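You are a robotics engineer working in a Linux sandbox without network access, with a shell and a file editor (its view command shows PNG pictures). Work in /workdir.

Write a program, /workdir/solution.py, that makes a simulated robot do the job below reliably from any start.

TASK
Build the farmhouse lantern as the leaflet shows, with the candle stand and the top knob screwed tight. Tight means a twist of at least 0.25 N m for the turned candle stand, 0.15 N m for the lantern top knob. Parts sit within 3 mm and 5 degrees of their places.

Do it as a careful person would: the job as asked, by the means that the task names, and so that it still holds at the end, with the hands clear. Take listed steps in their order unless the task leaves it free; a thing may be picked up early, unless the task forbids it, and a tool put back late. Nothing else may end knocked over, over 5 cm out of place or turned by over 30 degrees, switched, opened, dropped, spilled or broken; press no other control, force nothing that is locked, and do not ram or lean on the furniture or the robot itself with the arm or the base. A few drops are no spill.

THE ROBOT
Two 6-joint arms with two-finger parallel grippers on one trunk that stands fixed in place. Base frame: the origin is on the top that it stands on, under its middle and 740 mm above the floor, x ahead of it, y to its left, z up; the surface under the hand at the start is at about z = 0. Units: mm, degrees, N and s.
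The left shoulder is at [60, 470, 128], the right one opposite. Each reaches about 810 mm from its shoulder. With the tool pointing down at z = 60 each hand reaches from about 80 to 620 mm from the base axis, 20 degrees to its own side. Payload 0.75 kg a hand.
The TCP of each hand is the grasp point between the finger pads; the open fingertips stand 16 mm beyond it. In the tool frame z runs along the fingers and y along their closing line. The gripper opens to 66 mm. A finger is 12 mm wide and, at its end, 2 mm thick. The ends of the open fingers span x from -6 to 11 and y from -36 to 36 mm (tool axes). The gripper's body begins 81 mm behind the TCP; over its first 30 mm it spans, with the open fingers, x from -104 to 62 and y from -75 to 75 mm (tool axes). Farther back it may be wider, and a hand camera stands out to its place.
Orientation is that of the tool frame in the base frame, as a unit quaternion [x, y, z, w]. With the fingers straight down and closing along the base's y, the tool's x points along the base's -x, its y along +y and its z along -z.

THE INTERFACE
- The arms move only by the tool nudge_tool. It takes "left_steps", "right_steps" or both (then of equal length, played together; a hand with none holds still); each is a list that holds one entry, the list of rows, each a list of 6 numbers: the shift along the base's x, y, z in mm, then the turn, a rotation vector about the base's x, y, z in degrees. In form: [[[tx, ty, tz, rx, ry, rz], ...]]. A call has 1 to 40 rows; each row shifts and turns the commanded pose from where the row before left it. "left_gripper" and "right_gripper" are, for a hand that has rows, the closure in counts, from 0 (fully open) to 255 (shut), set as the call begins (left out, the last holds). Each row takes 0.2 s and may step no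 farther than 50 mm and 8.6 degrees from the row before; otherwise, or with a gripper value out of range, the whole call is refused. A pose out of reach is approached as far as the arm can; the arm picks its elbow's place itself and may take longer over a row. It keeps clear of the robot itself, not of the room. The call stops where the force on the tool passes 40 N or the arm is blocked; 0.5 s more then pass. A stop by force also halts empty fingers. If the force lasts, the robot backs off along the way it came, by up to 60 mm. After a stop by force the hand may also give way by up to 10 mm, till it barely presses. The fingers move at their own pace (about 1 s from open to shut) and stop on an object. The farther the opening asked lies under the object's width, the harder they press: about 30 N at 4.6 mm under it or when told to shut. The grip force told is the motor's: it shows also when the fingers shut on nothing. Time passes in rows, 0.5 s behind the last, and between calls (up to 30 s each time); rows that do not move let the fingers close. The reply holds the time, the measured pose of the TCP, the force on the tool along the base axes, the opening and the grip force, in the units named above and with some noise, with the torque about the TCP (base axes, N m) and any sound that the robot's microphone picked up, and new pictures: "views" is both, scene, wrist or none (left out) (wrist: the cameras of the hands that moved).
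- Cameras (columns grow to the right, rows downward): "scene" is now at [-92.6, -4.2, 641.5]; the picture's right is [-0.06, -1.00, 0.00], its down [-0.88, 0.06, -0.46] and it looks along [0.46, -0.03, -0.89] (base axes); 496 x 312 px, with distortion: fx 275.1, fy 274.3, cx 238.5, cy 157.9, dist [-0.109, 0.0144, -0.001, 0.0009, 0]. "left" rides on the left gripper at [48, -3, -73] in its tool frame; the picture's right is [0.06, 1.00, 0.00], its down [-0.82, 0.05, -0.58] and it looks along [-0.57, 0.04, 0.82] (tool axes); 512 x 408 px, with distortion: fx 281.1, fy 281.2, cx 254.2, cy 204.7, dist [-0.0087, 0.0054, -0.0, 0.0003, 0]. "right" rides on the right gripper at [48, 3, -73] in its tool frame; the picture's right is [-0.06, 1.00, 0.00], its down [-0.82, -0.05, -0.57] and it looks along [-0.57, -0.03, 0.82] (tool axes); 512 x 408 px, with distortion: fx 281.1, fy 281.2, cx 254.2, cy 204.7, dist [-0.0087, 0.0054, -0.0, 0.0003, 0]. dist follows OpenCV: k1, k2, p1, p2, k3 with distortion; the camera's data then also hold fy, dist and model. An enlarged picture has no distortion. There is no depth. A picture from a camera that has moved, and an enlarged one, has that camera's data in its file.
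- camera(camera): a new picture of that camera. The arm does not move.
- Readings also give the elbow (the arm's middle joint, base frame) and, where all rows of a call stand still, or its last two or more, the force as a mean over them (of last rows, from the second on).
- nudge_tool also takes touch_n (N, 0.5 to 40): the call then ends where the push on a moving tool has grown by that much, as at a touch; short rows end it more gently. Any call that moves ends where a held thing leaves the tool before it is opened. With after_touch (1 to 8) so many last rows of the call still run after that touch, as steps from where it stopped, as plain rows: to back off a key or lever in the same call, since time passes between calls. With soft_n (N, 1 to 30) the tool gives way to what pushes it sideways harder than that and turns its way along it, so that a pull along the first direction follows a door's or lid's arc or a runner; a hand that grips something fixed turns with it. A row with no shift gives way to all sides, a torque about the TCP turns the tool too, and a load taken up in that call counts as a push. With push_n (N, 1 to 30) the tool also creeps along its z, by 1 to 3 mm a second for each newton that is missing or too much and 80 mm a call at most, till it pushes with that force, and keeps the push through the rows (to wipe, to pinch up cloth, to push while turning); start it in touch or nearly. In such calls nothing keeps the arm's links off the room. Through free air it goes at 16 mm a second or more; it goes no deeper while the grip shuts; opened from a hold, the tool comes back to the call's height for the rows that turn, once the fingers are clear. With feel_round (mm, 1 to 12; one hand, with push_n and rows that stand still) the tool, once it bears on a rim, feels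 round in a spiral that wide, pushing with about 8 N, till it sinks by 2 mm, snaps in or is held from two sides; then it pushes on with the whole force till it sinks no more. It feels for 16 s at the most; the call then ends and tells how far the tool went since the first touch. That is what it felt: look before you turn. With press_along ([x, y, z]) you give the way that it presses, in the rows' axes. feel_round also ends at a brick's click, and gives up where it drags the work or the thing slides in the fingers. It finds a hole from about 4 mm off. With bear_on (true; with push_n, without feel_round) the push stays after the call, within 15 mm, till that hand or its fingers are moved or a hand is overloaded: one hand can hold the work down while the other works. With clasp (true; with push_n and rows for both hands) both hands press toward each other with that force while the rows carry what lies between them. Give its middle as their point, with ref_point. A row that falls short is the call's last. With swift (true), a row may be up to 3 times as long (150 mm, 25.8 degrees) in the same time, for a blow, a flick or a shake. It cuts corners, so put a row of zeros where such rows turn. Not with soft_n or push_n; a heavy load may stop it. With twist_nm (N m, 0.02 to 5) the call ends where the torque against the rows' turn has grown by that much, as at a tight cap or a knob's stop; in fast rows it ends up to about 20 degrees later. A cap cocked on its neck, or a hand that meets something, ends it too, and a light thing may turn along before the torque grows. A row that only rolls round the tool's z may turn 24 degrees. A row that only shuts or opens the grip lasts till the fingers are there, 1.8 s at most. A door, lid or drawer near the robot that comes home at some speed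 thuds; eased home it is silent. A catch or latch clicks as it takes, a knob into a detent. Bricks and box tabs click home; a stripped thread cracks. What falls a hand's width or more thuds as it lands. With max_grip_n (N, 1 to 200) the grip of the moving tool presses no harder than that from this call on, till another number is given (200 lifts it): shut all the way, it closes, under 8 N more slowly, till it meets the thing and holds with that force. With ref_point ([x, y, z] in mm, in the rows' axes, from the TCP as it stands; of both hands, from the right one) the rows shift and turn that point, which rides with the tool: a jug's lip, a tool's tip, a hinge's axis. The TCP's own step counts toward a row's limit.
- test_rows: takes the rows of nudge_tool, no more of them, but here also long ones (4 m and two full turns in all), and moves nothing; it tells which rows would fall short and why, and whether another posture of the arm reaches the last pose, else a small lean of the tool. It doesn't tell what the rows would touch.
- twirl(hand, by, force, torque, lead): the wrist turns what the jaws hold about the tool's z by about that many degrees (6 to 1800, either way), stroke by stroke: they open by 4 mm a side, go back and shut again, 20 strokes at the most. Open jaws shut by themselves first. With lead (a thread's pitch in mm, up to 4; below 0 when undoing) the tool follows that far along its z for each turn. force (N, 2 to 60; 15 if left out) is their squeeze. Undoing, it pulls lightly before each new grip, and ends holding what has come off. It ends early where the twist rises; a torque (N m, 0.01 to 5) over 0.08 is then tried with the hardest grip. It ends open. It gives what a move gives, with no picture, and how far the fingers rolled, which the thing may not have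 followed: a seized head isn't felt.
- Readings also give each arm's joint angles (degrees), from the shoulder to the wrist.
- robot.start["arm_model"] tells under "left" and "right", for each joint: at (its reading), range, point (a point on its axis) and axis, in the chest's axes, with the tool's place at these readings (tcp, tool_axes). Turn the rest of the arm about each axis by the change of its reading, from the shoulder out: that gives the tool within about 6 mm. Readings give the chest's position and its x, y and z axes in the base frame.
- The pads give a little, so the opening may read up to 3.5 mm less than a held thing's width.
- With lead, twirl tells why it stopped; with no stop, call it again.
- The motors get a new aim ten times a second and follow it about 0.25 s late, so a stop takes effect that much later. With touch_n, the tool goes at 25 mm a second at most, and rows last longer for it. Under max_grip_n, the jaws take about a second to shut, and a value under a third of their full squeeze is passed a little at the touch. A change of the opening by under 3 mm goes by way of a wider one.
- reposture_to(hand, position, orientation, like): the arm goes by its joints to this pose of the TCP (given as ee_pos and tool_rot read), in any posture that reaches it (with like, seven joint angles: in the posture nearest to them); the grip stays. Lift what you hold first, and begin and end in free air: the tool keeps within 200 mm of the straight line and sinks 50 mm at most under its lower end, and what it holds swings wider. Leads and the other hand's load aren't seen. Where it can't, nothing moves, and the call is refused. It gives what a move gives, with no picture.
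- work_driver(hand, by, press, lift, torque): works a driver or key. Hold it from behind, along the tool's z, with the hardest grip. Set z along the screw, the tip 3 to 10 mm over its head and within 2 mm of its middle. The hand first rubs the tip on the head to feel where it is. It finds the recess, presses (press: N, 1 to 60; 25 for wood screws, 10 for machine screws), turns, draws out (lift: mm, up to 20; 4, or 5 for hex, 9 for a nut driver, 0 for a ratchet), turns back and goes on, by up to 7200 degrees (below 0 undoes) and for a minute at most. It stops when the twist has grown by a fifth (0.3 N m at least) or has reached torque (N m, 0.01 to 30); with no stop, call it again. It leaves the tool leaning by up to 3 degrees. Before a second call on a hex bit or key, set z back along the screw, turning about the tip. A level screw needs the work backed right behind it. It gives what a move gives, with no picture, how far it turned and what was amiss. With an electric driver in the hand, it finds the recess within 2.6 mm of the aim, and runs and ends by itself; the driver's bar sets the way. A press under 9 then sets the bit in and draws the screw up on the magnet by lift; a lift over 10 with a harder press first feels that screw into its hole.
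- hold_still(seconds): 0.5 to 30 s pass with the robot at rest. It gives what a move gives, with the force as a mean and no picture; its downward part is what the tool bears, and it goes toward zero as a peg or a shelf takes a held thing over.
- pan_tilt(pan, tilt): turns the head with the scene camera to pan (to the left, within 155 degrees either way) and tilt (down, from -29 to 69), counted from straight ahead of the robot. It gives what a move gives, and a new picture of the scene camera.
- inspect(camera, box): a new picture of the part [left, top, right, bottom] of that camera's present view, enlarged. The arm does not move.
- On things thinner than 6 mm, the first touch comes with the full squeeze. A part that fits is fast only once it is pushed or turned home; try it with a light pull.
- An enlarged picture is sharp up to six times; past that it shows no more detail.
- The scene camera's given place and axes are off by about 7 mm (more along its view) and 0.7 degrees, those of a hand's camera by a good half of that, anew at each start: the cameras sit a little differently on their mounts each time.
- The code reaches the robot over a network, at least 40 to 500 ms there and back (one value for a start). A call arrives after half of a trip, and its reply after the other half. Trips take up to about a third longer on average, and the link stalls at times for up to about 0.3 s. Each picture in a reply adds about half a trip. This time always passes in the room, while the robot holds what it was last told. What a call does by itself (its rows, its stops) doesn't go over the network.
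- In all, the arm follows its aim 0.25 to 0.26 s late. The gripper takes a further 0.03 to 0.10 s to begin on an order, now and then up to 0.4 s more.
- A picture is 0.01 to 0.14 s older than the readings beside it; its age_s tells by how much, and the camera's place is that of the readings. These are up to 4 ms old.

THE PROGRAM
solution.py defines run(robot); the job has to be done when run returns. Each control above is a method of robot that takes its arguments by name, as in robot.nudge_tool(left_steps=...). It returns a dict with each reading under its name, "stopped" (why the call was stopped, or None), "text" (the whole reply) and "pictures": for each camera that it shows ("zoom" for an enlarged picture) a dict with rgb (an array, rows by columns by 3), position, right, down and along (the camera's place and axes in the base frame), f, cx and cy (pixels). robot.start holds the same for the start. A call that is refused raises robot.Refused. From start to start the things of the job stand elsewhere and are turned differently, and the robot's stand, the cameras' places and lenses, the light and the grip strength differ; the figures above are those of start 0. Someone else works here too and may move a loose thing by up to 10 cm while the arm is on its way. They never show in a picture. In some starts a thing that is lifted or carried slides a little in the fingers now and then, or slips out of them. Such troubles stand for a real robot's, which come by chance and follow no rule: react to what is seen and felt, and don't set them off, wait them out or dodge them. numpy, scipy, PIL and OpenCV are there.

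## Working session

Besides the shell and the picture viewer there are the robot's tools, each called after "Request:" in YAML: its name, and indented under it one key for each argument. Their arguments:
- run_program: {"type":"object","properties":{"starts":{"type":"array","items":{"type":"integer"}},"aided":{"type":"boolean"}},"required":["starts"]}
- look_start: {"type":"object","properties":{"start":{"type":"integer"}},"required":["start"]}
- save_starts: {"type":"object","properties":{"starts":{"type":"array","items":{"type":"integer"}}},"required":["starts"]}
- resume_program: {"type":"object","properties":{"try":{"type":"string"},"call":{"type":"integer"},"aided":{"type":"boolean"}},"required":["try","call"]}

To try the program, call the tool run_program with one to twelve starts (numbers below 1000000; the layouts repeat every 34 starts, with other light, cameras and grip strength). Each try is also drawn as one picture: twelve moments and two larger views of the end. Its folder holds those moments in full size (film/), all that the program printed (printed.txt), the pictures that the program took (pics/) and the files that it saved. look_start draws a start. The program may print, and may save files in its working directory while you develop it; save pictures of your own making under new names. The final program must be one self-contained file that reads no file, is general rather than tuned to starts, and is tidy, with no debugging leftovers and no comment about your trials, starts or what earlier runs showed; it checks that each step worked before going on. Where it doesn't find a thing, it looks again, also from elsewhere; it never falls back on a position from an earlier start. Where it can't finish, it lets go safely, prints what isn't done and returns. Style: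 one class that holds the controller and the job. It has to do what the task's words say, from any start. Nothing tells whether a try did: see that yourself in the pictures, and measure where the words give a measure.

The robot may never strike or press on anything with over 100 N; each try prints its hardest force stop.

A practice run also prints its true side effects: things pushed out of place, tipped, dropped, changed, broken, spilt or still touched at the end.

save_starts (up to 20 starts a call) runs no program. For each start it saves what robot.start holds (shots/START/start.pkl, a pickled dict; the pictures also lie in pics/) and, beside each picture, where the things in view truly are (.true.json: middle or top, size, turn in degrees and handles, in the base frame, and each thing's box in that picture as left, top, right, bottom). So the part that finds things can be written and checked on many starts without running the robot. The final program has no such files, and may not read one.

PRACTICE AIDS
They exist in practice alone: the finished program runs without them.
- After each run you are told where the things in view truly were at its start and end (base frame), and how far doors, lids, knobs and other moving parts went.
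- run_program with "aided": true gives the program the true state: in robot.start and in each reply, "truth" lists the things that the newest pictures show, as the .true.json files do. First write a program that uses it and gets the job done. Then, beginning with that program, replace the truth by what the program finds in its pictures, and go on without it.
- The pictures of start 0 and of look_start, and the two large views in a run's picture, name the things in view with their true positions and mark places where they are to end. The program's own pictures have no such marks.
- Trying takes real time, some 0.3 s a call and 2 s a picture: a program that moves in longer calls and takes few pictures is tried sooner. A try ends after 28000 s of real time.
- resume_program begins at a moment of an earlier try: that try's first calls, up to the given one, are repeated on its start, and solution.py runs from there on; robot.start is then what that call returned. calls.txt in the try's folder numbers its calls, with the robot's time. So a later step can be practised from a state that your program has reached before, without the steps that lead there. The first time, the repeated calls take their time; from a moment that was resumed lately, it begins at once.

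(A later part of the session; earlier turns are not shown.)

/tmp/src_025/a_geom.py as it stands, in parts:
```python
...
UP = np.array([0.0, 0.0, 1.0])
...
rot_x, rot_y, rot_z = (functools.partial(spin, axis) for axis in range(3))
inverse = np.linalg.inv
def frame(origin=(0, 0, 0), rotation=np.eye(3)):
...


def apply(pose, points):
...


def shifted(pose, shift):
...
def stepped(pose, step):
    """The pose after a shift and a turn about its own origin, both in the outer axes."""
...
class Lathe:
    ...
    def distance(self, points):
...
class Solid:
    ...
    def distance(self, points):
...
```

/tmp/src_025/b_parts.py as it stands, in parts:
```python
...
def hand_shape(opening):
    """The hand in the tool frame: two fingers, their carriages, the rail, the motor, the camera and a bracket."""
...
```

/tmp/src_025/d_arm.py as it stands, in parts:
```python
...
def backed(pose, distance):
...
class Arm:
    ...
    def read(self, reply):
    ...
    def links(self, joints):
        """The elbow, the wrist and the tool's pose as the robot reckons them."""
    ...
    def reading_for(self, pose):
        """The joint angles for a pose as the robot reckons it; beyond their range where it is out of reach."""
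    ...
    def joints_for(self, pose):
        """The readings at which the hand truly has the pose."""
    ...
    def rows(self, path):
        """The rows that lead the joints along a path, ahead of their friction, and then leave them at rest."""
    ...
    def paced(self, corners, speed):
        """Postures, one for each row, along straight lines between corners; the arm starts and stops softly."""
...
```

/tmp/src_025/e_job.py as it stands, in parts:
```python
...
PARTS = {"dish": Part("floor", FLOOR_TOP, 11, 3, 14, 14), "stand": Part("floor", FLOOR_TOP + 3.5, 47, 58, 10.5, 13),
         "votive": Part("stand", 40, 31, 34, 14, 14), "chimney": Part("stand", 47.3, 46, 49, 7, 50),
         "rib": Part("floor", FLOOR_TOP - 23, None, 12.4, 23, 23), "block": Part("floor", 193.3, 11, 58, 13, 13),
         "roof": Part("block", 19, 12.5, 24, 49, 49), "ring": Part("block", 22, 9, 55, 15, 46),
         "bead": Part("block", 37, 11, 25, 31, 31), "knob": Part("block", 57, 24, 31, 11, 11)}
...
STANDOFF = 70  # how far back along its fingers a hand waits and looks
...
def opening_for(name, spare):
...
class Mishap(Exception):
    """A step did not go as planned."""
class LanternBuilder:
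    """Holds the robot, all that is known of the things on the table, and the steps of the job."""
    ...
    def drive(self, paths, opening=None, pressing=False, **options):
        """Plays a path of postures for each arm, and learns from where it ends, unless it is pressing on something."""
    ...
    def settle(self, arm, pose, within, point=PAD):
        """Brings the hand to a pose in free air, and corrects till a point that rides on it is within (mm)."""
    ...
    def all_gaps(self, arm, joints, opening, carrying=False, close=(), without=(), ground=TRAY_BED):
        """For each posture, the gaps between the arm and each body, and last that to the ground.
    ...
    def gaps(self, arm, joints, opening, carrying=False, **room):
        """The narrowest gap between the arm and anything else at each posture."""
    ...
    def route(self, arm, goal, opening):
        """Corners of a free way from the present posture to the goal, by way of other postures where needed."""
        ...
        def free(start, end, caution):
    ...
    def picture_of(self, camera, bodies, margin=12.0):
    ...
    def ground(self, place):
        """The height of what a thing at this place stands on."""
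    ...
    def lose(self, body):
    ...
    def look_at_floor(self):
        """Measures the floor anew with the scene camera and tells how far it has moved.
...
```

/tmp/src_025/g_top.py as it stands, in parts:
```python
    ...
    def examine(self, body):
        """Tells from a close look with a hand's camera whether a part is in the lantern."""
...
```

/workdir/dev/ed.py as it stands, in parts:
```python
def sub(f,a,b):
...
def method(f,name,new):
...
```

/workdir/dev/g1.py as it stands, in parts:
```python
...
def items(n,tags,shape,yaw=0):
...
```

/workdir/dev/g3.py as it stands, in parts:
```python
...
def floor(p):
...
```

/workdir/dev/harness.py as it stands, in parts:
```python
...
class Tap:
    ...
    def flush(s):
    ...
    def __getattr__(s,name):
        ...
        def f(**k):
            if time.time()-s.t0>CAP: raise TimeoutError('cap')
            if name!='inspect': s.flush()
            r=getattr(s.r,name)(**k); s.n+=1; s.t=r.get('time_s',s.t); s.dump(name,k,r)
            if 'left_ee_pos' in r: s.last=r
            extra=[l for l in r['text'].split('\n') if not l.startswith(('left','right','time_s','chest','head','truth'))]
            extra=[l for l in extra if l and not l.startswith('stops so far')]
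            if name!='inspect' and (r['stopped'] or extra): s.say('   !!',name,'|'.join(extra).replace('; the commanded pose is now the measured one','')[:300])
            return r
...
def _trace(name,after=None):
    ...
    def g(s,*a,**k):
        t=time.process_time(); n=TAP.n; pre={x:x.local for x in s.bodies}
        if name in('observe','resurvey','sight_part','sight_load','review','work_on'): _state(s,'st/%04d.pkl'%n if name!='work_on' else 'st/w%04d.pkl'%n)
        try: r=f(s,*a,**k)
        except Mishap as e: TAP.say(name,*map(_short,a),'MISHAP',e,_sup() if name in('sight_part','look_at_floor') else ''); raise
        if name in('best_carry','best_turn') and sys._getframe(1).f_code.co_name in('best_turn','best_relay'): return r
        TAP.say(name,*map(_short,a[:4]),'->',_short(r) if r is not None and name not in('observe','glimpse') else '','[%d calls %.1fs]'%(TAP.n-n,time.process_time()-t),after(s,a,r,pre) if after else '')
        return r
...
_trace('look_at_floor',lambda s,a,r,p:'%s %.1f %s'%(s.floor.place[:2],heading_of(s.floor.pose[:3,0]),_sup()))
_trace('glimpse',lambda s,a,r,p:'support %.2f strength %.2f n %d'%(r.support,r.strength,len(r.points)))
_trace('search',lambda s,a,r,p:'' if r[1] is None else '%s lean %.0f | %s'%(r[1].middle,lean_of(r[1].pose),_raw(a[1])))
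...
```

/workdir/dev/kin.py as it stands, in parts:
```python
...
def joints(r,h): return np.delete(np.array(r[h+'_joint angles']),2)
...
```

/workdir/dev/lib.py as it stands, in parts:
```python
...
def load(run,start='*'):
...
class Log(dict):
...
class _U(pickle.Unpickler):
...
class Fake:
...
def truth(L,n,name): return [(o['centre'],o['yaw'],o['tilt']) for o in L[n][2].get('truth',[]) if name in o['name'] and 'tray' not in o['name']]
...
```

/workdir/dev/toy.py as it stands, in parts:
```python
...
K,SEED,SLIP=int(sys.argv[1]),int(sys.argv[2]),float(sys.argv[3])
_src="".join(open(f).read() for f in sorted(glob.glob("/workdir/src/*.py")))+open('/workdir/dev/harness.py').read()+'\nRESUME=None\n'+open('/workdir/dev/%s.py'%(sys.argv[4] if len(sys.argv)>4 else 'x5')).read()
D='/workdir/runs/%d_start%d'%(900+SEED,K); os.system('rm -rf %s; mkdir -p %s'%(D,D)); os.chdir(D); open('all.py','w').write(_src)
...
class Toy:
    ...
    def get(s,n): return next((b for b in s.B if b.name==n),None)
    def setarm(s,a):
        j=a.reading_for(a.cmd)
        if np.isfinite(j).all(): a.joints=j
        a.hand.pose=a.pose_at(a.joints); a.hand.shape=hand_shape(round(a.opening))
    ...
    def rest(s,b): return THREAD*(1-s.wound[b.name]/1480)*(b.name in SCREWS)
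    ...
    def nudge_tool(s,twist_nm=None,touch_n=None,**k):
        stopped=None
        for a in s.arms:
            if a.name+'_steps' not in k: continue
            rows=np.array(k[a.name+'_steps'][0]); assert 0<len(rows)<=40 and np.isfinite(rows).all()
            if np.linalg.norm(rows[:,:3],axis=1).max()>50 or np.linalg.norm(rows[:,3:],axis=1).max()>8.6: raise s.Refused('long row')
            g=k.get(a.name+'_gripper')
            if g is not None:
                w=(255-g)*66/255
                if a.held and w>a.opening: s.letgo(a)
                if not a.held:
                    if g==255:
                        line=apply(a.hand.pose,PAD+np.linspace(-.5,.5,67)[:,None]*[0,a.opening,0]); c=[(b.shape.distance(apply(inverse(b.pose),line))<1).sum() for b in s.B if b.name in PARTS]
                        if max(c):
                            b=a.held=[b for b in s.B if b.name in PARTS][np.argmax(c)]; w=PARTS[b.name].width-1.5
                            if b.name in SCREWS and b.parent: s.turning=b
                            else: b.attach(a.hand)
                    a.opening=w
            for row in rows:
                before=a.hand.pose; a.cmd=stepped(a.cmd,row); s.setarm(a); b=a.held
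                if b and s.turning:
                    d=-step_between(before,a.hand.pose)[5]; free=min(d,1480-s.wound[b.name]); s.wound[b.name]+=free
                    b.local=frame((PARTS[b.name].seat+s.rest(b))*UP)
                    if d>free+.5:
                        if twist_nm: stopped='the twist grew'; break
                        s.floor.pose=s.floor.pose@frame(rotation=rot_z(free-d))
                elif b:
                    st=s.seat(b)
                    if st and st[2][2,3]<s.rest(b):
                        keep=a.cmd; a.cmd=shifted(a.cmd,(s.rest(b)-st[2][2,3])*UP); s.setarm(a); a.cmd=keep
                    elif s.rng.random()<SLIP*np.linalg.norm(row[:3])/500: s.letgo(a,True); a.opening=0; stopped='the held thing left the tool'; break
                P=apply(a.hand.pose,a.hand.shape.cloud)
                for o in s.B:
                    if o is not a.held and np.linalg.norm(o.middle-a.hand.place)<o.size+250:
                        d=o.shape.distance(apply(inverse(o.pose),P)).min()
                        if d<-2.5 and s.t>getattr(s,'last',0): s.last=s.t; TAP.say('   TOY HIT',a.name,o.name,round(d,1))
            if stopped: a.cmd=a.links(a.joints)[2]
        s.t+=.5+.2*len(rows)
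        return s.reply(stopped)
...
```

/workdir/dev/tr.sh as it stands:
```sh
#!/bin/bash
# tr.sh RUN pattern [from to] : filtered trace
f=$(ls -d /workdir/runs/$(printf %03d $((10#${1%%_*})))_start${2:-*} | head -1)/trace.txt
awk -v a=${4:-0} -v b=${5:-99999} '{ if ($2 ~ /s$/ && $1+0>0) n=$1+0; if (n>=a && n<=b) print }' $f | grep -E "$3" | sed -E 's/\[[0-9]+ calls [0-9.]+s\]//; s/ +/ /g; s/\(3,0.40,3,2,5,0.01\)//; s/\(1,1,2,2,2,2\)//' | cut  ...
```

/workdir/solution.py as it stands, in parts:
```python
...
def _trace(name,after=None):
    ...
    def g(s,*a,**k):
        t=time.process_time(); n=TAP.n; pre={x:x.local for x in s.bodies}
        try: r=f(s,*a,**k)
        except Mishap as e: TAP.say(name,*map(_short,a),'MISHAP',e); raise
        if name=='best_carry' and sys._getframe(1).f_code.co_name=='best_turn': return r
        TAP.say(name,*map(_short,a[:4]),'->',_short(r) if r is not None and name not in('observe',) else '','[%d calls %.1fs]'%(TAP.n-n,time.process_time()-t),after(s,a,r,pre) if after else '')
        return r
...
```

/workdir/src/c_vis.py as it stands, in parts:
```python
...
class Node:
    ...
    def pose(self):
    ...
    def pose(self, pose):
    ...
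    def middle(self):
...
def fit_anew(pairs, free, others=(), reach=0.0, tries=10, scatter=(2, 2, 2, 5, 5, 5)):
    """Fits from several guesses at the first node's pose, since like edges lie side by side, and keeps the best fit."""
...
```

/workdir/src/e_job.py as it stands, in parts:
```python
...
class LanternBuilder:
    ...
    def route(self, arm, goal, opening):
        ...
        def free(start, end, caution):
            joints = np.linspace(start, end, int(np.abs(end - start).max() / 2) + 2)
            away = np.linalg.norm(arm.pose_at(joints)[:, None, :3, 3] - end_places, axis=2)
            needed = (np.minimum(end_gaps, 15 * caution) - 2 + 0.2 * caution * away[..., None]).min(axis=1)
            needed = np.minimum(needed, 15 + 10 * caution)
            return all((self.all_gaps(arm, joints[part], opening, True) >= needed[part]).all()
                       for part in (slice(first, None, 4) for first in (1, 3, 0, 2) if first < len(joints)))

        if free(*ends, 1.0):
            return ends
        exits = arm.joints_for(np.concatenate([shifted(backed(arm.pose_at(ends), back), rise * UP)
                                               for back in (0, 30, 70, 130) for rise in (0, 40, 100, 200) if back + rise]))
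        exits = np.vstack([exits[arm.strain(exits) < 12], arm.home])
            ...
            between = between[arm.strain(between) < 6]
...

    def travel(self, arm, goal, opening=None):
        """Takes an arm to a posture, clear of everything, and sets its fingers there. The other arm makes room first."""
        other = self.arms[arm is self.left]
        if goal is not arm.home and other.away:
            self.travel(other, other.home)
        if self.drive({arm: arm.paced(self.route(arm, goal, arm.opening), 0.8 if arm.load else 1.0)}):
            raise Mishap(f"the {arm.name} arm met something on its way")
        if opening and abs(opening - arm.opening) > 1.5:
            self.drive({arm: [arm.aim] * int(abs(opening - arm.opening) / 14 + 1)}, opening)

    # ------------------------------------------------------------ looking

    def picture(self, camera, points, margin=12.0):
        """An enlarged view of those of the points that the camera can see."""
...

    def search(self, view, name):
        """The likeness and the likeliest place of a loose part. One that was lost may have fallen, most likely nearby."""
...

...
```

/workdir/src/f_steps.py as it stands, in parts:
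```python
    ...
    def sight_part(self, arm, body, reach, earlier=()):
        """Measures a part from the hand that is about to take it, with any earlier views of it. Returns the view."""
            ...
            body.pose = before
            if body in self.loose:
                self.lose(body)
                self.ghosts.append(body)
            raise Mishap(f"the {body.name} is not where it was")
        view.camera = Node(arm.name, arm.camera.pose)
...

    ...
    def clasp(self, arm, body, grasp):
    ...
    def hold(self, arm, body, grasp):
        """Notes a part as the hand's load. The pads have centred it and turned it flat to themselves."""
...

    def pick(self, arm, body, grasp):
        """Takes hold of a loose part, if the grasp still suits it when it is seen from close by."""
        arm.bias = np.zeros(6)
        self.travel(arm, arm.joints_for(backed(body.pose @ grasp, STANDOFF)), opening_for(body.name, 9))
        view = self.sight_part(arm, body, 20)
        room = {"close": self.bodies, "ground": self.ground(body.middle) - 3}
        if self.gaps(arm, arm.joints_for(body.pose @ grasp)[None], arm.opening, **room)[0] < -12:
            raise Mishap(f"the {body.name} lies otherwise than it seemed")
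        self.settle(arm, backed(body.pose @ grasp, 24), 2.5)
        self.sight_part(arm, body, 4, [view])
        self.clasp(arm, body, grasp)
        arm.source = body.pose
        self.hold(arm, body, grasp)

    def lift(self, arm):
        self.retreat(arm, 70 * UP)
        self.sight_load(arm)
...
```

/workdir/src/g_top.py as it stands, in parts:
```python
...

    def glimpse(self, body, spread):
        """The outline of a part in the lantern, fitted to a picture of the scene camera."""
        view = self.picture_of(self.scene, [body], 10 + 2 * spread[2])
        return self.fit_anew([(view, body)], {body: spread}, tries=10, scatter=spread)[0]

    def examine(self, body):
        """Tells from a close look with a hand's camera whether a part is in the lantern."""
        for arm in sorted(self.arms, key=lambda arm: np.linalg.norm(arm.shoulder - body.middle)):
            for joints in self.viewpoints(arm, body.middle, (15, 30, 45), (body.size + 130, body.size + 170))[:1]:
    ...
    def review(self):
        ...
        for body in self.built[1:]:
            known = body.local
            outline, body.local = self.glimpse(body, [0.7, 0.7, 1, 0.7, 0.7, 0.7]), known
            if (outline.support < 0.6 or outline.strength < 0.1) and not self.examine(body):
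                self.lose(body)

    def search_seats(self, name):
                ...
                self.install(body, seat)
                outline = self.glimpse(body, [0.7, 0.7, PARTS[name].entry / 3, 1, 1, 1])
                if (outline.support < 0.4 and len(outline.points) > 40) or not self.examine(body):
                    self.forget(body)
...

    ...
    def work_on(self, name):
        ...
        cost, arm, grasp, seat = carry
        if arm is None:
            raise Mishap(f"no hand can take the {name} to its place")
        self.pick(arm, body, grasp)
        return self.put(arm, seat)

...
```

```bash
cd /workdir && pkill -f toy.py; dev/tr.sh 900 4 '.' 56 80
```

```text
 56 133s sight_part right dish 4 (.) -> . moved [-0.1 -0. 0.4 0. 0. 0. ] r:dis 0.97/259 like 0.39
 57 135s settle right [ 432.9 -148.1 25.4] 1.50 -> [-0. -0. 0. 0. -0. -0.]
 58 136s grip right 0 -> (1.5, 0)
 58 136s pick right dish [-30.3 32.7 21.5] -> 
 60 139s sight_load right -> moved [-0.2 -0. 0.1 -0.6 0.2 -0. ] r:dis 0.97/168 w 1.5
 61 143s travel right [ 66.4 39.6 57.3 7.6 76.1 -48.3] -> [ 66.4 39.6 57.3 7.6 76.1 -48.3]
 62 143s look_at_floor -> 0.11 [308.1 56.6] 38.5 s:flo 0.87/302
 65 143s observe right dish  -> agree 1.00 bias [-0.2 0.1 0. -0.1 0.3 0.1] body [-0. -0. -0.1 -0. 0.3 -0. ]
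 r:flo 0.96/97 r:flo 0.95/118 s:flo 0.91/104 r:dis 1.00/164 r:dis 1.00/164 s:dis 0.98/45
 rel [ 0.2 -0.5 76.6] true [ 0. -1. 77.] tilt 0.4/1 yaw 66
 66 147s settle right [266.1 41.2 69.5] 2.00 [ 5.6 -44.7 20.3] -> [ 0. 0. -0. 0. -0. 0.]
 69 147s observe right dish  -> agree 0.99 bias [-0.9 0.3 -0.1 0.2 0.4 0. ] body [ 0. -0.1 -0.6 -0.2 0.3 -0. ]
 r:flo 0.96/78 r:flo 0.93/101 s:flo 0.91/133 r:dis 1.00/164 r:dis 1.00/164 s:dis 0.95/42
 rel [ 0. -0.1 55.5] true [-1. 0. 56.] tilt 0.2/1 yaw 66
 70 149s settle right [265.4 41.5 68. ] 1.00 [ 5.7 -44.8 20.7] -> [ 0. 0. 0. 0. -0. -0.]
 72 152s sight_load right -> moved [-0.1 0.4 0.1 0.3 -0.3 -0. ] r:dis 0.93/136 w 1.5
 72 152s lower right dish 2 0.06 -> 1.84 xy [-0. -0.] F [0 0 0] rel [-0. 0. 38.8] true [-1. 0. 39.] tilt 0.0/1 yaw 66
 72 152s TOY HIT right floor -7.1
 74 154s sight_load right -> moved [ 0.2 0.1 0.4 0.1 -0.5 0. ] r:dis 0.93/136 w 1.5
 74 154s lower right dish -5.00 0.15 -> -0.33 xy [-0. 0.] F [0 0 0] rel [-0. -0. 36.7] true [-1. 0. 37.] tilt 0.0/1 yaw 66
 75 156s grip right 13 -> (13.2, 0)
 79 158s observe right dish (1,1,2,2,2,1) -> agree 0.89 bias [-0.4 0.5 -0.1 0.3 0.4 0. ] body [-0.4 0.1 0.5 1. -0.4 -0. ]
 r:flo 0.85/72 r:flo 0.90/126 s:flo 0.87/211 r:dis 0.96/231 r:dis 0.92/231 s:dis 0.75/173
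 rel [-0.4 -0.1 37.5] true [ 0. 0. 37.] tilt 1.1/0 yaw 38
 79 158s shows right dish -> True 
 79 158s seated dish dish 2.30 -> True [-0.1 0.4 0.5] lean 1.1
 79 158s put right dish -> 
 79 158s work_on dish -> 
 79 158s ==== CHECKPOINT dish real 36s cpu 33s
 80 158s look_at_floor -> 1.55 [308.1 56.6] 38.5 s:flo 0.85/330
 80 158s best_carry stand (stand) -> (0.02,right,[-0.5 -1.9 57.4],stand) 
```

```bash
cd /workdir/dev && python3 - <<'E'
from lib import *
L=Log('900_4')
for n in (71,73):
    print(L[n][0],{k:v for k,v in L[n][1].items() if 'steps' not in k}); print(np.array(L[n][1]['right_steps'][0])); print(L[n][2]['right_ee_pos'])
E
```

```text
nudge_tool {'touch_n': 20}
[[-0.   -0.   -0.48 -0.    0.    0.  ]
 [-0.79 -1.41 -6.81 -0.52  0.27  0.02]
 [-0.3  -0.32 -4.8  -0.26  0.16 -0.01]
 [-0.02 -0.05 -1.92 -0.   -0.    0.  ]
 [-0.02 -0.06 -1.92 -0.   -0.    0.  ]
 [-0.01 -0.04 -1.92 -0.   -0.    0.  ]
 [-0.02 -0.05 -1.92 -0.   -0.    0.  ]
 [-0.02 -0.05 -1.92 -0.   -0.    0.  ]
 [-0.01 -0.04 -1.25 -0.   -0.    0.  ]
 [-0.   -0.01 -0.29 -0.   -0.    0.  ]
 [ 0.    0.    0.    0.    0.    0.  ]
 [ 0.    0.    0.    0.    0.    0.  ]
 [ 1.14  1.87  8.23  0.78 -0.43 -0.01]]
[260.14  53.54  50.78]
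nudge_tool {'touch_n': 20}
[[ -0.    -0.01  -1.63  -0.     0.     0.  ]
 [ -1.2   -2.   -12.45  -0.78   0.43   0.01]
 [ -0.01  -0.03  -0.97  -0.    -0.     0.  ]
 [  0.     0.     0.     0.     0.     0.  ]
 [  0.     0.     0.     0.     0.     0.  ]
 [  1.18   1.97   8.22   0.78  -0.43  -0.01]]
[260.11  53.48  48.32]
```

```bash
cd /workdir && python3 - <<'E'
s=open('dev/toy.py').read()
s=s.replace("if np.isfinite(j).all(): a.joints=j","if np.isfinite(j).all(): a.joints=np.clip(a.joints,j-a.PLAY,j+a.PLAY) if play else j")
s=s.replace("def setarm(s,a):","def setarm(s,a,play=True):")
s=s.replace("keep=a.cmd; a.cmd=shifted(a.cmd,(s.rest(b)-st[2][2,3])*UP); s.setarm(a); a.cmd=keep","keep=a.cmd; a.cmd=shifted(a.links(a.joints)[2],(s.rest(b)-st[2][2,3])*UP); s.setarm(a,False); a.cmd=keep")
s=s.replace("c=[(b.shape.distance(apply(inverse(b.pose),line))<1).sum() for b in s.B if b.name in PARTS]","c=[((b.shape.distance(apply(inverse(b.pose),line))<1.5)*(1+np.abs(np.arange(67)-33))).max() for b in s.B if b.name in PARTS]")
s=s.replace("if d<-2.5 and","if d<-4.2 and")
open('dev/toy.py','w').write(s)
E
(timeout 570 python3 dev/toy.py 4 0 0 > /tmp/toy4.txt 2>&1 &  timeout 570 python3 dev/toy.py 5 1 0.35 > /tmp/toy5.txt 2>&1 & wait); cat /tmp/toy4.txt /tmp/toy5.txt;  grep -E 'CHECK|MISHAP|TOY|END|Trace|Error' runs/900_start4/trace.txt | cut -c1-170 | head -40; echo; grep -E 'CHECK|work_on.*MISHAP|TOY|END|Trace|Error|recover' runs/901_start5/trace.txt | cut -c1-170 | head -60
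```

```text
missing in layout []
undone []
world: dish:in votive:in chimney:in rib:in rib:in rib:in rib:in block:in roof:in ring:in bead:in stand:in knob:in {'stand': np.float64(1480.0), 'knob': np.float64(1480.0)} t 1453 cpu 336
missing in layout []
Giving up: no hand can take the votive to its place. Not done: votive, chimney, rib, rib, rib, rib, block, roof, ring, bead, knob.
undone ['votive', 'chimney', 'rib', 'rib', 'rib', 'rib', 'block', 'roof', 'ring', 'bead', 'knob']
world: dish:in votive:OUT chimney:OUT rib:OUT rib:OUT rib:OUT rib:OUT block:OUT roof:OUT ring:OUT bead:OUT stand:in knob:OUT {'stand': np.float64(1480.0)} t 515 cpu 97
  79   158s ==== CHECKPOINT dish real 31s cpu 30s
 114   199s ==== CHECKPOINT stand real 41s cpu 40s
 177   381s ==== CHECKPOINT stand real 53s cpu 52s
 208   427s ==== CHECKPOINT votive real 59s cpu 57s
 243   479s ==== CHECKPOINT chimney real 67s cpu 66s
 281   530s ==== CHECKPOINT rib real 82s cpu 80s
 287   546s    TOY HIT left votive -5.5
 288   551s    TOY HIT left votive -7.8
 289   552s    TOY HIT left votive -9.5
 327   599s ==== CHECKPOINT rib real 108s cpu 105s
 360   642s ==== CHECKPOINT rib real 130s cpu 127s
 361   642s    TOY HIT left rib -5.4
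 367   659s    TOY HIT left votive -4.5
 368   665s    TOY HIT left votive -10.5
 369   666s    TOY HIT left votive -11.0
 418   743s ==== CHECKPOINT rib real 197s cpu 195s
 447   785s ==== CHECKPOINT block real 207s cpu 205s
 476   823s ==== CHECKPOINT roof real 216s cpu 213s
 480   831s pick right ring [-1.9 -3.2 18.9] MISHAP the ring lies otherwise than it seemed 
 480   831s work_on ring MISHAP the ring lies otherwise than it seemed 
 574   963s ==== CHECKPOINT ring real 253s cpu 250s
 603  1001s ==== CHECKPOINT bead real 261s cpu 258s
 633  1042s ==== CHECKPOINT knob real 269s cpu 266s
 756  1316s ==== CHECKPOINT knob real 297s cpu 294s
 834  1453s END real 339s cpu 336s rss 315 MB

  58   121s    TOY dropped dish [462.1  -3.3   8. ] 0.0
  59   127s work_on dish MISHAP the dish slipped out of the fingers 
  74   133s recover ->  [15 calls 3.3s] 
 103   175s ==== CHECKPOINT dish real 43s cpu 41s
 139   221s ==== CHECKPOINT stand real 51s cpu 49s
 203   407s ==== CHECKPOINT stand real 66s cpu 65s
 212   426s    TOY dropped votive [457.9 -68.   28.5] 0.0
 213   429s work_on votive MISHAP the votive slipped out of the fingers 
 234   446s recover ->  [21 calls 5.5s] 
 235   446s work_on votive MISHAP no hand can take the votive to its place 
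 250   446s recover ->  [15 calls 2.4s] 
 251   446s work_on votive MISHAP no hand can take the votive to its place 
 266   446s recover ->  [15 calls 2.5s] 
 267   446s work_on votive MISHAP no hand can take the votive to its place 
 282   446s recover ->  [15 calls 2.4s] 
 283   446s work_on votive MISHAP no hand can take the votive to its place 
 298   446s recover ->  [15 calls 2.4s] 
 299   446s work_on votive MISHAP no hand can take the votive to its place 
 314   446s recover ->  [15 calls 2.4s] 
 315   446s work_on votive MISHAP no hand can take the votive to its place 
 330   446s recover ->  [15 calls 2.2s] 
 331   446s work_on votive MISHAP no hand can take the votive to its place 
 346   446s recover ->  [15 calls 1.9s] 
 347   446s work_on votive MISHAP no hand can take the votive to its place 
 362   446s recover ->  [15 calls 1.9s] 
 363   446s work_on votive MISHAP no hand can take the votive to its place 
 378   446s recover ->  [15 calls 1.9s] 
 379   446s work_on votive MISHAP no hand can take the votive to its place 
 394   446s recover ->  [15 calls 2.0s] 
 395   446s work_on votive MISHAP no hand can take the votive to its place 
 395   446s END real 99s cpu 97s rss 1418 MB
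```

```bash
cd /workdir && dev/tr.sh 900 4 '.' 358 363 | head -12; dev/tr.sh 900 4 '.' 477 480; dev/tr.sh 900 4 'glimpse|examine|shows' 480 560 | head -40; echo; W=400 dev/tr.sh 901 5 'resurvey|search |carry|relay' 213 236
```

```text
 360 642s observe left rib (0.20,0.20,2,1,1,1) -> agree 0.84 bias [-1.1 4. -0.6 0.2 -0.2 0.2] body [ 0.2 -0.1 0.8 0.2 -0.2 -0.4]
 l:flo 0.76/74 l:flo 0.76/74 s:flo 0.84/98 l:dis 0.49/148 l:dis 0.49/148 s:dis 0.75/144 l:sta 0.97/58 l:sta 0.97/58 s:sta 0.77/215 s:vot 0.78/82 s:chi 0.72/223 s:rib 0.91/180 s:rib 0.88/226 l:rib 0.85/188 l:rib
 rel [ 17.5 -42.2 106.7] true [ 18. -42. 106.] tilt 0.3/0 yaw -68
 360 642s shows left rib -> True 
 360 642s seated rib rib 2.30 -> True [ 0.3 -0. 0.8] lean 0.3
 360 642s put left rib -> 
 360 642s work_on rib -> 
 360 642s ==== CHECKPOINT rib real 130s cpu 127s
 361 642s look_at_floor -> 3.54 [308.4 56.9] -67.4 s:flo 0.60/134 s:sta 0.55/210
 361 642s best_turn rib -> (6.27,90) 
 361 642s best_stroke stand 90 -> (left,[-8.1 3. 52. ],70) 
 361 642s TOY HIT left rib -5.4
 477 823s look_at_floor -> 1.13 [308.1 56.7] -165.7 s:flo 0.68/321 s:sta 0.42/234
 477 823s best_carry ring (ring) -> (6.14,right,[-1.9 -3.2 18.9],ring) 
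 479 831s travel right [ -22.6 -9.6 144. 52.7 50.7 -115.3] 66 -> [ -22.6 -9.6 144. 52.7 50.7 -115.3]
 480 831s sight_part right ring 20 -> . moved [-7.9 7.9 1.4 -0.3 -0.1 -0.3] r:rin 1.00/122 like 0.57
 480 831s pick right ring [-1.9 -3.2 18.9] MISHAP the ring lies otherwise than it seemed 
 480 831s work_on ring MISHAP the ring lies otherwise than it seemed 
 483 836s glimpse dish (0.70,0.70,1,0.70,0.70,0.70) -> support 0.87 strength 0.38 n 165
 484 836s glimpse stand (0.70,0.70,1,0.70,0.70,0.70) -> support 0.83 strength 0.31 n 233
 489 844s shows left stand -> True 
 490 850s examine stand -> True 
 491 850s glimpse votive (0.70,0.70,1,0.70,0.70,0.70) -> support 0.81 strength 0.24 n 109
 495 857s shows left votive -> True 
 496 864s examine votive -> True 
 497 864s glimpse chimney (0.70,0.70,1,0.70,0.70,0.70) -> support 0.86 strength 0.27 n 219
 501 869s shows left chimney -> True 
 502 875s examine chimney -> True 
 503 875s glimpse rib (0.70,0.70,1,0.70,0.70,0.70) -> support 0.95 strength 0.44 n 154
 507 879s shows left rib -> True 
 508 884s examine rib -> True 
 509 884s glimpse rib (0.70,0.70,1,0.70,0.70,0.70) -> support 1.00 strength 0.40 n 25
 510 884s glimpse rib (0.70,0.70,1,0.70,0.70,0.70) -> support 0.82 strength 0.39 n 175
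 514 889s shows left rib -> True 
 515 894s examine rib -> True 
 516 894s glimpse rib (0.70,0.70,1,0.70,0.70,0.70) -> support 0.91 strength 0.45 n 143
 517 894s glimpse block (0.70,0.70,1,0.70,0.70,0.70) -> support 0.97 strength 0.43 n 112
 521 899s shows left block -> True 
 522 905s examine block -> True 
 523 905s glimpse roof (0.70,0.70,1,0.70,0.70,0.70) -> support 0.94 strength 0.38 n 182
 527 910s shows left roof -> True 
 528 916s examine roof -> True 

 234 446s search . votive -> (0.50,votive) [482.1 -77.5 16.7] lean 90 | [458.0, -68.0, 28.0] y0 t0
 234 446s resurvey -> rib[337. 407. 8.]/90 rib[332. 454. 8.]/90 rib[330. 314. 8.]/90 rib[325. 362. 8.]/90 roof[ 312. -273. 13.]/0 bloc[ 362. -164. 14.]/0 chim[ 252. -430. 31.]/0 ring[ 627. -241. 6.]/0 knob[220. 538. 20.]/0 bead[ 571. -445. 10.]/0 voti[482. -78. 17.]/90 MISSING []
 235 446s best_carry votive (votive) -> (inf,None,None,None) 
 235 446s best_relay votive -> (inf,None,None,None) 
```

```bash
cd /workdir/dev && cat > t23.py <<'E'
from lib import *
import lib
L=Log('900_4'); b=LanternBuilder.__new__(LanternBuilder); b.__dict__=lib._U(open(L.dir+'/st/w0360.pkl','rb')).load()
for a in b.arms: a.hand.shape=hand_shape(round(a.opening))
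b.robot=Fake(L,361); b.look_at_floor()
a=b.left; cmd=a.links(a.aim)[2]; J=[]
for n in (362,363):
    if 'left_steps' not in L[n][1]: print(n,L[n][1].keys()); continue
    for row in L[n][1]['left_steps'][0]: cmd=stepped(cmd,np.array(row)); J.append(a.reading_for(cmd))
J=np.array([a.aim]+J); G=b.all_gaps(a,J,a.opening); names=[x.name for x in b.bodies]+['zone','ground']
for j,g in list(zip(J,G))[:26]: print(j,names[g.argmin()],g.min().round(1))
print(a.bias)
E
python3 t23.py
```

```text
[ -85.27   52.15   61.48   66.66   94.8  -129.47] rib 11.8
[ -85.25   51.55   61.61   65.71   94.23 -128.3 ] rib 12.9
[ -85.1    49.1    62.36   62.76   92.41 -124.74] rib 14.2
[ -85.03   46.69   62.88   58.95   90.13 -120.05] rib 15.8
[ -84.95   44.26   63.41   55.11   87.83 -115.33] plinth 20.7
[ -84.88   41.82   63.94   51.26   85.52 -110.59] plinth 19.8
[ -84.81   39.37   64.47   47.39   83.21 -105.83] plinth 24.9
[ -84.74   36.91   65.     43.51   80.88 -101.05] chimney 27.9
[-84.67  34.45  65.53  39.62  78.56 -96.27] chimney 28.4
[-84.6   31.99  66.07  35.73  76.23 -91.48] pole 30.0
[-84.53  29.52  66.6   31.84  73.9  -86.69] pole 30.0
[-84.46  27.06  67.14  27.94  71.57 -81.9 ] pole 30.0
[-84.38  24.59  67.67  24.04  69.24 -77.11] pole 30.0
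[-84.31  22.12  68.21  20.15  66.91 -72.31] pole 30.0
[-84.24  19.66  68.74  16.25  64.58 -67.52] pole 30.0
[-84.17  17.19  69.27  12.36  62.25 -62.73] pole 30.0
[-84.1   14.73  69.81   8.46  59.91 -57.94] pole 30.0
[-84.03  12.26  70.34   4.56  57.58 -53.13] pole 30.0
[-83.95   9.79  70.88   0.65  55.24 -48.33] pole 30.0
[-83.88   7.31  71.42  -3.26  52.9  -43.51] pole 30.0
[-83.81   4.82  71.96  -7.19  50.55 -38.67] pole 30.0
[-83.59   2.41  72.62 -11.12  48.31 -33.66] pole 30.0
[-80.58   1.7   75.72 -14.89  48.22 -25.56] pole 30.0
[-77.57   0.99  78.81 -18.65  48.14 -17.46] pole 30.0
[-74.56   0.28  81.9  -22.41  48.05  -9.35] pole 30.0
[-71.55  -0.43  84.99 -26.17  47.97  -1.25] pole 30.0
[-1.1   4.   -0.57  0.17 -0.18  0.24]
```

```bash
cd /workdir/dev && cat >> t23.py <<'E'
print('---')
for j,g in list(zip(J,G))[26:]: print(j,names[g.argmin()],g.min().round(1))
print([(x.middle.round(1)) for x in b.ribs]); print(truth(L,361,'rib'))
E
python3 t23.py | sed -n '/---/,$p' | tail -32
```

```text
---
[-68.54  -1.15  88.09 -29.93  47.88   6.85] pole 30.0
[-65.53  -1.86  91.18 -33.7   47.8   14.96] pole 30.0
[-62.52  -2.57  94.27 -37.46  47.72  23.06] pole 30.0
[-59.51  -3.28  97.37 -41.22  47.63  31.16] pole 30.0
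[-56.5   -3.99 100.46 -44.98  47.55  39.27] pole 30.0
[-53.49  -4.71 103.55 -48.74  47.46  47.37] pole 30.0
[-50.48  -5.42 106.64 -52.51  47.38  55.47] pole 30.0
[-47.47  -6.13 109.74 -56.27  47.29  63.57] rib 22.3
[-44.46  -6.84 112.83 -60.03  47.21  71.68] rib 16.3
[-41.45  -7.55 115.92 -63.79  47.13  79.78] rib 11.4
[-38.44  -8.27 119.01 -67.55  47.04  87.88] rib 13.9
[-36.43  -6.48 121.74 -72.01  46.61  95.99] rib 13.5
[-37.56  -2.48 123.41 -78.51  45.13 104.09] rib 1.9
[-38.49   1.53 125.07 -85.02  43.65 112.19] rib -2.5
[-39.42   5.54 126.73 -91.52  42.17 120.3 ] rib -6.3
[-40.03   8.14 127.81 -95.75  41.21 125.56] rib -7.3
[-40.17   8.75 128.06 -96.72  40.99 126.78] rib -7.1
[-40.17   8.75 128.06 -96.72  40.99 126.78] rib -7.1
[-40.17   8.75 128.06 -96.72  40.99 126.78] rib -7.1
[-40.07   8.1  127.7  -96.62  41.11 126.73] rib -6.7
[array([262.4,  38. , 109.8]), array([290. , 103.4, 108.6]), array([327.4,  11. , 110.3])]
[]
```

```bash
cd /workdir && python3 - <<'E'
import sys; sys.path.insert(0,'dev')
from ed import *
method('e','travel','''
    def travel(self, arm, goal, opening=None):
        """Takes an arm to a posture, clear of everything. First the other arm makes room, and the fingers are set."""
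        other = self.arms[arm is self.left]
        if goal is not arm.home and other.away:
            self.travel(other, other.home)
        if opening and abs(opening - arm.opening) > 1.5:
            if min(self.gaps(arm, arm.joints[None], width)[0] for width in np.linspace(arm.opening, opening, 4)) < 6:
                self.travel(arm, arm.home)
            self.drive({arm: [arm.aim] * int(abs(opening - arm.opening) / 14 + 1)}, opening)
        if self.drive({arm: arm.paced(self.route(arm, goal, opening or arm.opening), 0.8 if arm.load else 1.0)}):
            raise Mishap(f"the {arm.name} arm met something on its way")
''')
sub('e','''        if free(*ends, 1.0):
            return ends
''','''        if end_gaps[1].min() < -4:
            raise Mishap(f"something is in the way of the {arm.name} arm")
        if free(*ends, 1.0):
            return ends
''')
method('f','pick','''
    def pick(self, arm, body, grasp):
        """Takes hold of a loose part, if the grasp still suits it when it is seen from close by."""
        arm.bias, reckoned = np.zeros(6), body.middle
        self.travel(arm, arm.joints_for(backed(body.pose @ grasp, STANDOFF)), opening_for(body.name, 9))
        view = self.sight_part(arm, body, 20)
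        hands = shifted(body.pose @ grasp, np.outer([0, 1], reckoned - body.middle) * [1, 1, 0])
        room = {"close": self.bodies, "without": [body], "ground": self.ground(body.middle) - 3}
        if self.gaps(arm, arm.joints_for(hands), arm.opening, **room).max() < -12:
            raise Mishap(f"the {body.name} lies otherwise than it seemed")
        self.settle(arm, backed(body.pose @ grasp, 24), 2.5)
        self.sight_part(arm, body, 4, [view])
        self.clasp(arm, body, grasp)
        arm.source = body.pose
        self.hold(arm, body, grasp)
''')
sub('f','''            if body in self.loose:
                self.lose(body)
                self.ghosts.append(body)
''','''            if body in self.loose:
                self.doubt(body)
''')
sub('e','''    def search(self, view, name):''','''    def doubt(self, body):
        """Gives up a loose part's place, and will be slow to believe in it again."""
        self.lose(body)
        self.ghosts.append(body)

    def search(self, view, name):''')
sub('g','''        if arm is None:
            raise''','''        if arm is None:
            self.doubt(body)
            raise''')
method('g','glimpse','''
    def glimpse(self, body, spread):
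        """How well the scene camera shows a part in the lantern: support, strength and size of its outline, and its pose."""
        view, known = self.picture_of(self.scene, [body], 10 + 2 * spread[2]), body.local
        outline = self.fit_anew([(view, body)], {body: spread}, tries=10, scatter=spread)[0]
        result, body.local = (outline.support, outline.strength, len(outline.points), body.local), known
        return result
''')
sub('g','''            known = body.local
            outline, body.local = self.glimpse(body, [0.7, 0.7, 1, 0.7, 0.7, 0.7]), known
            if (outline.support < 0.6 or outline.strength < 0.1) and not self.examine(body):''','''            support, strength, *_ = self.glimpse(body, [0.7, 0.7, 1, 0.7, 0.7, 0.7])
            if (support < 0.6 or strength < 0.1) and not self.examine(body):''')
sub('g','''                outline = self.glimpse(body, [0.7, 0.7, PARTS[name].entry / 3, 1, 1, 1])
                if (outline.support < 0.4 and len(outline.points) > 40) or not self.examine(body):''','''                support, _, count, body.local = self.glimpse(body, [0.7, 0.7, PARTS[name].entry / 3, 1, 1, 1])
                if (support < 0.4 and count > 40) or not self.examine(body):''')
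s=open('dev/harness.py').read()
s=s.replace("_trace('glimpse',lambda s,a,r,p:'support %.2f strength %.2f n %d'%(r.support,r.strength,len(r.points)))","_trace('glimpse')").replace("('observe','glimpse')","('observe',)")
s=s.replace("if name!='inspect': s.flush()","if name!='inspect' or len(s.ov)>6: s.flush()")
open('dev/harness.py','w').write(s)
s=open('dev/toy.py').read()
s=s.replace("s.floor.pose=s.floor.pose@frame(rotation=rot_z(free-d))","s.floor.pose=s.floor.pose@frame(rotation=rot_z(free-d))\n                        if b.name=='stand': s.floor.pose=frame(apply(a.hand.pose@inverse(before),s.floor.place)*[1,1,0],s.floor.pose[:3,:3])")
s=s.replace("if np.linalg.norm(rows[:,:3]","if 0: pass\n            if np.linalg.norm(rows[:,:3]")
open('dev/toy.py','w').write(s)
E
cat > dev/tt.sh <<'E'
#!/bin/bash
# tt.sh "layout seed slip" ... : toy runs, two at a time
cd /workdir
printf '%s\n' "$@" | xargs -P2 -I{} sh -c 'set -- {}; timeout 1500 python3 dev/toy.py $1 $2 $3 > /tmp/toy_$1_$2.txt 2>&1'
for a in "$@"; do set -- $a; echo "== $a"; grep -v 'missing in layout \[\]' /tmp/toy_$1_$2.txt | sed 's/[a-z]*:in //g; s/np.float64//g' | cut -c1-200 | tail -5; grep -E 'work_on.*MISHAP|TOY|Error' runs/$((900+$2))_start$1/trace.txt | sed -E 's/ +/ /g' | cut -c1-130 | head -${H:-14}; done
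E
chmod +x dev/tt.sh; dev/tt.sh "3 2 0.15" "5 1 0.35"
```

```text
Still running in the background as job /tmp/bash_jobs.1000/007d736e27c4 (pid 6720).
```

```bash
cd /workdir; for d in 902_start3 901_start5; do echo == $d; grep -E 'CHECK|work_on.*MISHAP|TOY|Error' runs/$d/trace.txt | sed -E 's/ +/ /g' | cut -c1-130 | head -70; done
```

```text
== 902_start3
 76 152s ==== CHECKPOINT dish real 33s cpu 33s
 106 192s TOY set stand [181.9 -87.7 64.9] [181.9 -87.7 27. ] 0.0
 111 195s work_on stand MISHAP the stand does not sit in its place 
 134 220s work_on stand MISHAP the stand is not where it was 
 156 247s work_on stand MISHAP the stand is not where it was 
 178 276s work_on stand MISHAP the stand is not where it was 
 200 302s work_on stand MISHAP the stand is not where it was 
 222 329s work_on stand MISHAP the stand is not where it was 
 244 355s work_on stand MISHAP the stand is not where it was 
 264 375s work_on stand MISHAP no hand can take the stand to its place 
 284 393s work_on stand MISHAP no hand can take the stand to its place 
 304 410s work_on stand MISHAP no hand can take the stand to its place 
 324 428s work_on stand MISHAP no hand can take the stand to its place 
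 344 445s work_on stand MISHAP no hand can take the stand to its place 
== 901_start5
 58 121s TOY dropped dish [462.1 -3.3 8. ] 0.0
 59 127s work_on dish MISHAP the dish slipped out of the fingers 
 103 175s ==== CHECKPOINT dish real 42s cpu 41s
 139 221s ==== CHECKPOINT stand real 52s cpu 51s
 203 407s ==== CHECKPOINT stand real 63s cpu 62s
 212 426s TOY dropped votive [457.8 -68. 28.5] 0.0
 213 428s work_on votive MISHAP the votive slipped out of the fingers 
 230 434s work_on votive MISHAP no hand can take the votive to its place 
 274 481s ==== CHECKPOINT votive real 77s cpu 75s
 294 513s TOY dropped chimney [453.8 2.7 31. ] 0.0
 295 517s work_on chimney MISHAP the chimney slipped out of the fingers 
 347 571s ==== CHECKPOINT chimney real 100s cpu 97s
 376 612s ==== CHECKPOINT rib real 107s cpu 105s
 419 683s ==== CHECKPOINT rib real 131s cpu 128s
 460 754s ==== CHECKPOINT rib real 167s cpu 164s
 470 772s TOY dropped rib [417.1 261.5 8. ] 90.0
 471 781s work_on rib MISHAP the rib slipped out of the fingers 
 493 785s work_on rib MISHAP no hand can take the rib to its place 
 517 808s work_on rib MISHAP the rib is not where it was 
 567 865s ==== CHECKPOINT rib real 227s cpu 222s
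 591 907s TOY set block [296.1 91.7 200.5] [296.1 91.7 9.5] 0.0
 596 910s work_on block MISHAP the block does not sit in its place 
 633 957s work_on block MISHAP the block was not found 
 669 998s work_on block MISHAP the block was not found 
 705 1040s work_on block MISHAP the block was not found 
 741 1081s work_on block MISHAP the block was not found 
 777 1123s work_on block MISHAP the block was not found 
 813 1164s work_on block MISHAP the block was not found 
```

```bash
cd /workdir && pkill -f toy.py; dev/tr.sh 902 3 '.' 93 112 | cut -c1-190; echo; dev/tr.sh 901 5 'lower|rel |TOY|observe|shows' 578 596 | cut -c1-170; dev/tr.sh 901 5 'search |TOY|relay|sight_part' 470 545 | cut -c1-230
```

```text
 95 179s observe right stand  -> agree 0.83 bias [-1.8 -1. -0.8 0.5 -0.6 -0.3] body [-0. -0. 0. 0. 0. 0.]
 r:flo 0.76/38 r:flo 0.60/99 s:flo 1.00/91 r:dis 1.00/83 r:dis 0.78/83 s:dis 0.96/139 r:sta 0.86/346 r:sta 0.85/346 s:sta 0.76/188
 rel [ 0.6 -0.1 79. ] true [ 1. 0. 79.] tilt 0.2/1 yaw -116
 96 182s settle right [191.2 -92.3 108. ] 1.50 [19.6 -0. 54.1] -> [ 0. 0. 0. 0. -0. 0.]
 98 185s settle right [191.2 -92.3 105.5] 2.00 [19.6 -0. 54.1] -> [-0.1 -0.2 -0.4 -0.1 0. 0. ]
 101 185s observe right stand  -> agree 0.85 bias [-2.4 -0.9 0. 0.2 -0.5 -0.2] body [ 0. 0. -0. -0. -0. -0.]
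 r:flo 0.82/33 r:flo 0.91/95 s:flo 1.00/90 r:dis 1.00/83 r:dis 0.81/83 s:dis 0.96/145 r:sta 0.86/346 r:sta 0.86/346 s:sta 0.82/187
 rel [-0.3 -0.1 75.4] true [ 1. 0. 75.] tilt 0.3/1 yaw -116
 102 187s settle right [190.8 -92.5 103.6] 1.00 [19.6 -0. 54.2] -> [-0. -0.1 0.3 0. -0. 0. ]
 104 190s sight_load right -> moved [-0.1 -0. 0.1 0.1 -0. -0. ] r:sta 0.86/344 w 56.5
 104 190s lower right stand 2.50 0.06 -> 6.58 xy [ 2.3 -0.5] F [0 0 0] rel [ 0.8 1.9 66.1] true [ 2. 2. 66.] tilt 0.5/0 yaw -116
 106 192s sight_load right -> moved [-0. -0. -0. 0.1 -0. 0. ] r:sta 0.85/344 w 56.5
 106 192s lower right stand 0.50 0.15 -> 5.87 xy [ 2.6 -0.7] F [0 0 0] rel [ 1. 2.1 65.4] true [ 2. 2. 65.] tilt 0.7/0 yaw -116
 106 192s TOY set stand [181.9 -87.7 64.9] [181.9 -87.7 27. ] 0.0
 107 193s grip right 66 -> (66.0, 0)
 111 195s observe right stand (1,1,2,2,2,1) -> agree 0.28 bias [-1.9 -0.5 0.3 -0. -0.2 -0.1] body [-0. -0.6 -4.3 -0.2 0.8 0. ]
 r:flo 1.00/71 r:flo 0.94/155 s:flo 0.96/120 r:dis 1.00/96 r:dis 0.89/93 s:dis 0.95/155 r:sta 0.26/359 r:sta 0.28/359 s:sta 0.31/256
 rel [ 0.5 0.2 60.7] true [ 2. 2. 27.] tilt 0.9/0 yaw -116
 111 195s shows right stand -> False 
 111 195s lose stand -> 
 111 195s put right stand MISHAP the stand does not sit in its place 
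 111 195s work_on stand MISHAP the stand does not sit in its place 
 112 201s travel right [-20.3 -36.4 102.5 3.6 104.5 -19.1] -> [-20.3 -36.4 102.5 3.6 104.5 -19.1]
 112 201s clear_hands -> 

 582 896s observe right block  -> agree 0.95 bias [-0.7 3.2 -1.1 -0.5 -0.3 0.6] body [-0. 0. -0. 0. 0. 0.]
 rel [ -0.3 4.1 265.2] true [ 0. 1. 266.] tilt 0.6/0 yaw -150
 586 899s observe right block  -> agree 0.95 bias [-1.6 3. -0.8 -0.5 -0.5 0.6] body [ 0. -0. -0. -0. -0. 0.]
 rel [ -0.6 0.2 245.6] true [ 1. -3. 246.] tilt 0.1/1 yaw -150
 589 905s lower right block 1 0.06 -> 2.23 xy [ 0.1 -0.1] F [0 0 0] rel [ 0.5 0.1 229.5] true [ 2. -3. 230.] tilt 0.1/1 yaw -150
 591 907s lower right block -5.00 0.15 -> -2.75 xy [ 0.2 -0.1] F [0 0 0] rel [ 0.5 -0.1 224.6] true [ 2. -4. 225.] tilt 0.2/1 yaw -150
 591 907s TOY set block [296.1 91.7 200.5] [296.1 91.7 9.5] 0.0
 596 910s observe right block (1,1,2,2,2,1) -> agree 0.17 bias [-2.6 1.8 -0.3 -0.4 -1.2 0.5] body [ 3.9 2.1 -2.3 3.4 -2.2 -1.8]
 rel [ 2.6 -1.9 225. ] true [ 2. -3. 34.] tilt 3.9/0 yaw -150
 596 910s shows right block -> False 
 470 772s TOY dropped rib [417.1 261.5 8. ] 90.0
 492 785s search . rib -> (0.45,rib) [423.4 251.4 8. ] lean 90 | [422.0, 264.0, 8.0] y-114 t90 [271.0, 134.0, 106.0] y120 t0 [254.0, 72.0, 106.0] y-150 t0 [334.0, 118.0, 106.0] y30 t0
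 493 785s best_relay rib -> (inf,None,None,None) 
 513 785s search . rib -> (0.34,rib) [434.1 242.1 8. ] lean 90 | [422.0, 264.0, 8.0] y-114 t90 [271.0, 134.0, 106.0] y120 t0 [254.0, 72.0, 106.0] y-150 t0 [334.0, 118.0, 106.0] y30 t0
 517 808s sight_part left rib 20 MISHAP the rib is not where it was l:rib 0.42/199
 538 813s search . rib -> (0.33,rib) [407.5 267.4 8. ] lean 90 | [422.0, 264.0, 8.0] y-114 t90 [271.0, 134.0, 106.0] y120 t0 [254.0, 72.0, 106.0] y-150 t0 [334.0, 118.0, 106.0] y30 t0
 539 813s best_relay rib -> (inf,None,None,None) 
 541 827s sight_part left rib 20 -> . moved [ 18.5 -14.7 3.9 -0. -1.9 2.7] l:rib 0.85/196 like 0.54
 543 830s sight_part left rib 4 (.) -> . moved [-0.7 0.4 -1.5 0.1 0.6 -0.1] l:rib 0.79/186 like 0.57
```

```bash
cd /workdir && cat dev/ov.py | head -20; W=330 dev/tr.sh 901 5 'observe|l:|r:|s:|rel ' 574 587 | head -12; python3 dev/ov.py 901_5 584 585 586
```

```text
from lib import *
run=rundir(sys.argv[1]); raw='raw' in sys.argv or 'enh' in sys.argv; ns=[int(a) for a in sys.argv[2:] if a.isdigit()]; sc=([float(a) for a in sys.argv[2:] if '.' in a]+[1])[0]
L=Log(sys.argv[1]); ns=[n for n in ns if L[n][2]["pictures"]]; os.path.exists("/workdir/pics/m.png") and os.remove("/workdir/pics/m.png")
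ims=[cv2.imread(f'{run}/ov/{n:04d}.jpg')[...,::-1] if not raw and os.path.exists(f'{run}/ov/{n:04d}.jpg') else L.pic(n)['rgb'] for n in ns]
if 'enh' in sys.argv: ims=[np.clip((i-np.percentile(i,25)*.7)*255/(np.percentile(i,93)-np.percentile(i,25)*.7),0,255).astype(np.uint8) for i in ims]
mont(ims,'/workdir/pics/m.png',min(len(ims),3) if len(ims)!=4 else 2,sc,[str(n) for n in ns])
 577 888s sight_load right -> moved [ 0. 0.1 -0.1 0. -0. 0. ] r:blo 0.96/191 w 56.5
 579 896s look_at_floor -> 0.05 [302.2 86. ] -59.4 s:flo 0.69/346 s:sta 0.42/195
 582 896s observe right block  -> agree 0.95 bias [-0.7 3.2 -1.1 -0.5 -0.3 0.6] body [-0. 0. -0. 0. 0. 0.]
 r:rib 0.97/30 r:rib 0.87/69 r:rib 0.87/23 s:rib 0.35/26 r:rib 1.00/47 s:rib 0.19/21 r:rib 1.00/49 r:blo 0.96/191 r:blo 0.96/191
 rel [ -0.3 4.1 265.2] true [ 0. 1. 266.] tilt 0.6/0 yaw -150
 586 899s observe right block  -> agree 0.95 bias [-1.6 3. -0.8 -0.5 -0.5 0.6] body [ 0. -0. -0. -0. -0. 0.]
 r:rib 0.84/25 r:rib 1.00/25 r:rib 0.88/25 r:rib 0.89/53 r:rib 1.00/30 r:rib 0.77/66 r:rib 1.00/32 r:rib 0.76/72 r:blo 0.96/191 r:blo 0.96/191
 rel [ -0.6 0.2 245.6] true [ 1. -3. 246.] tilt 0.1/1 yaw -150
```

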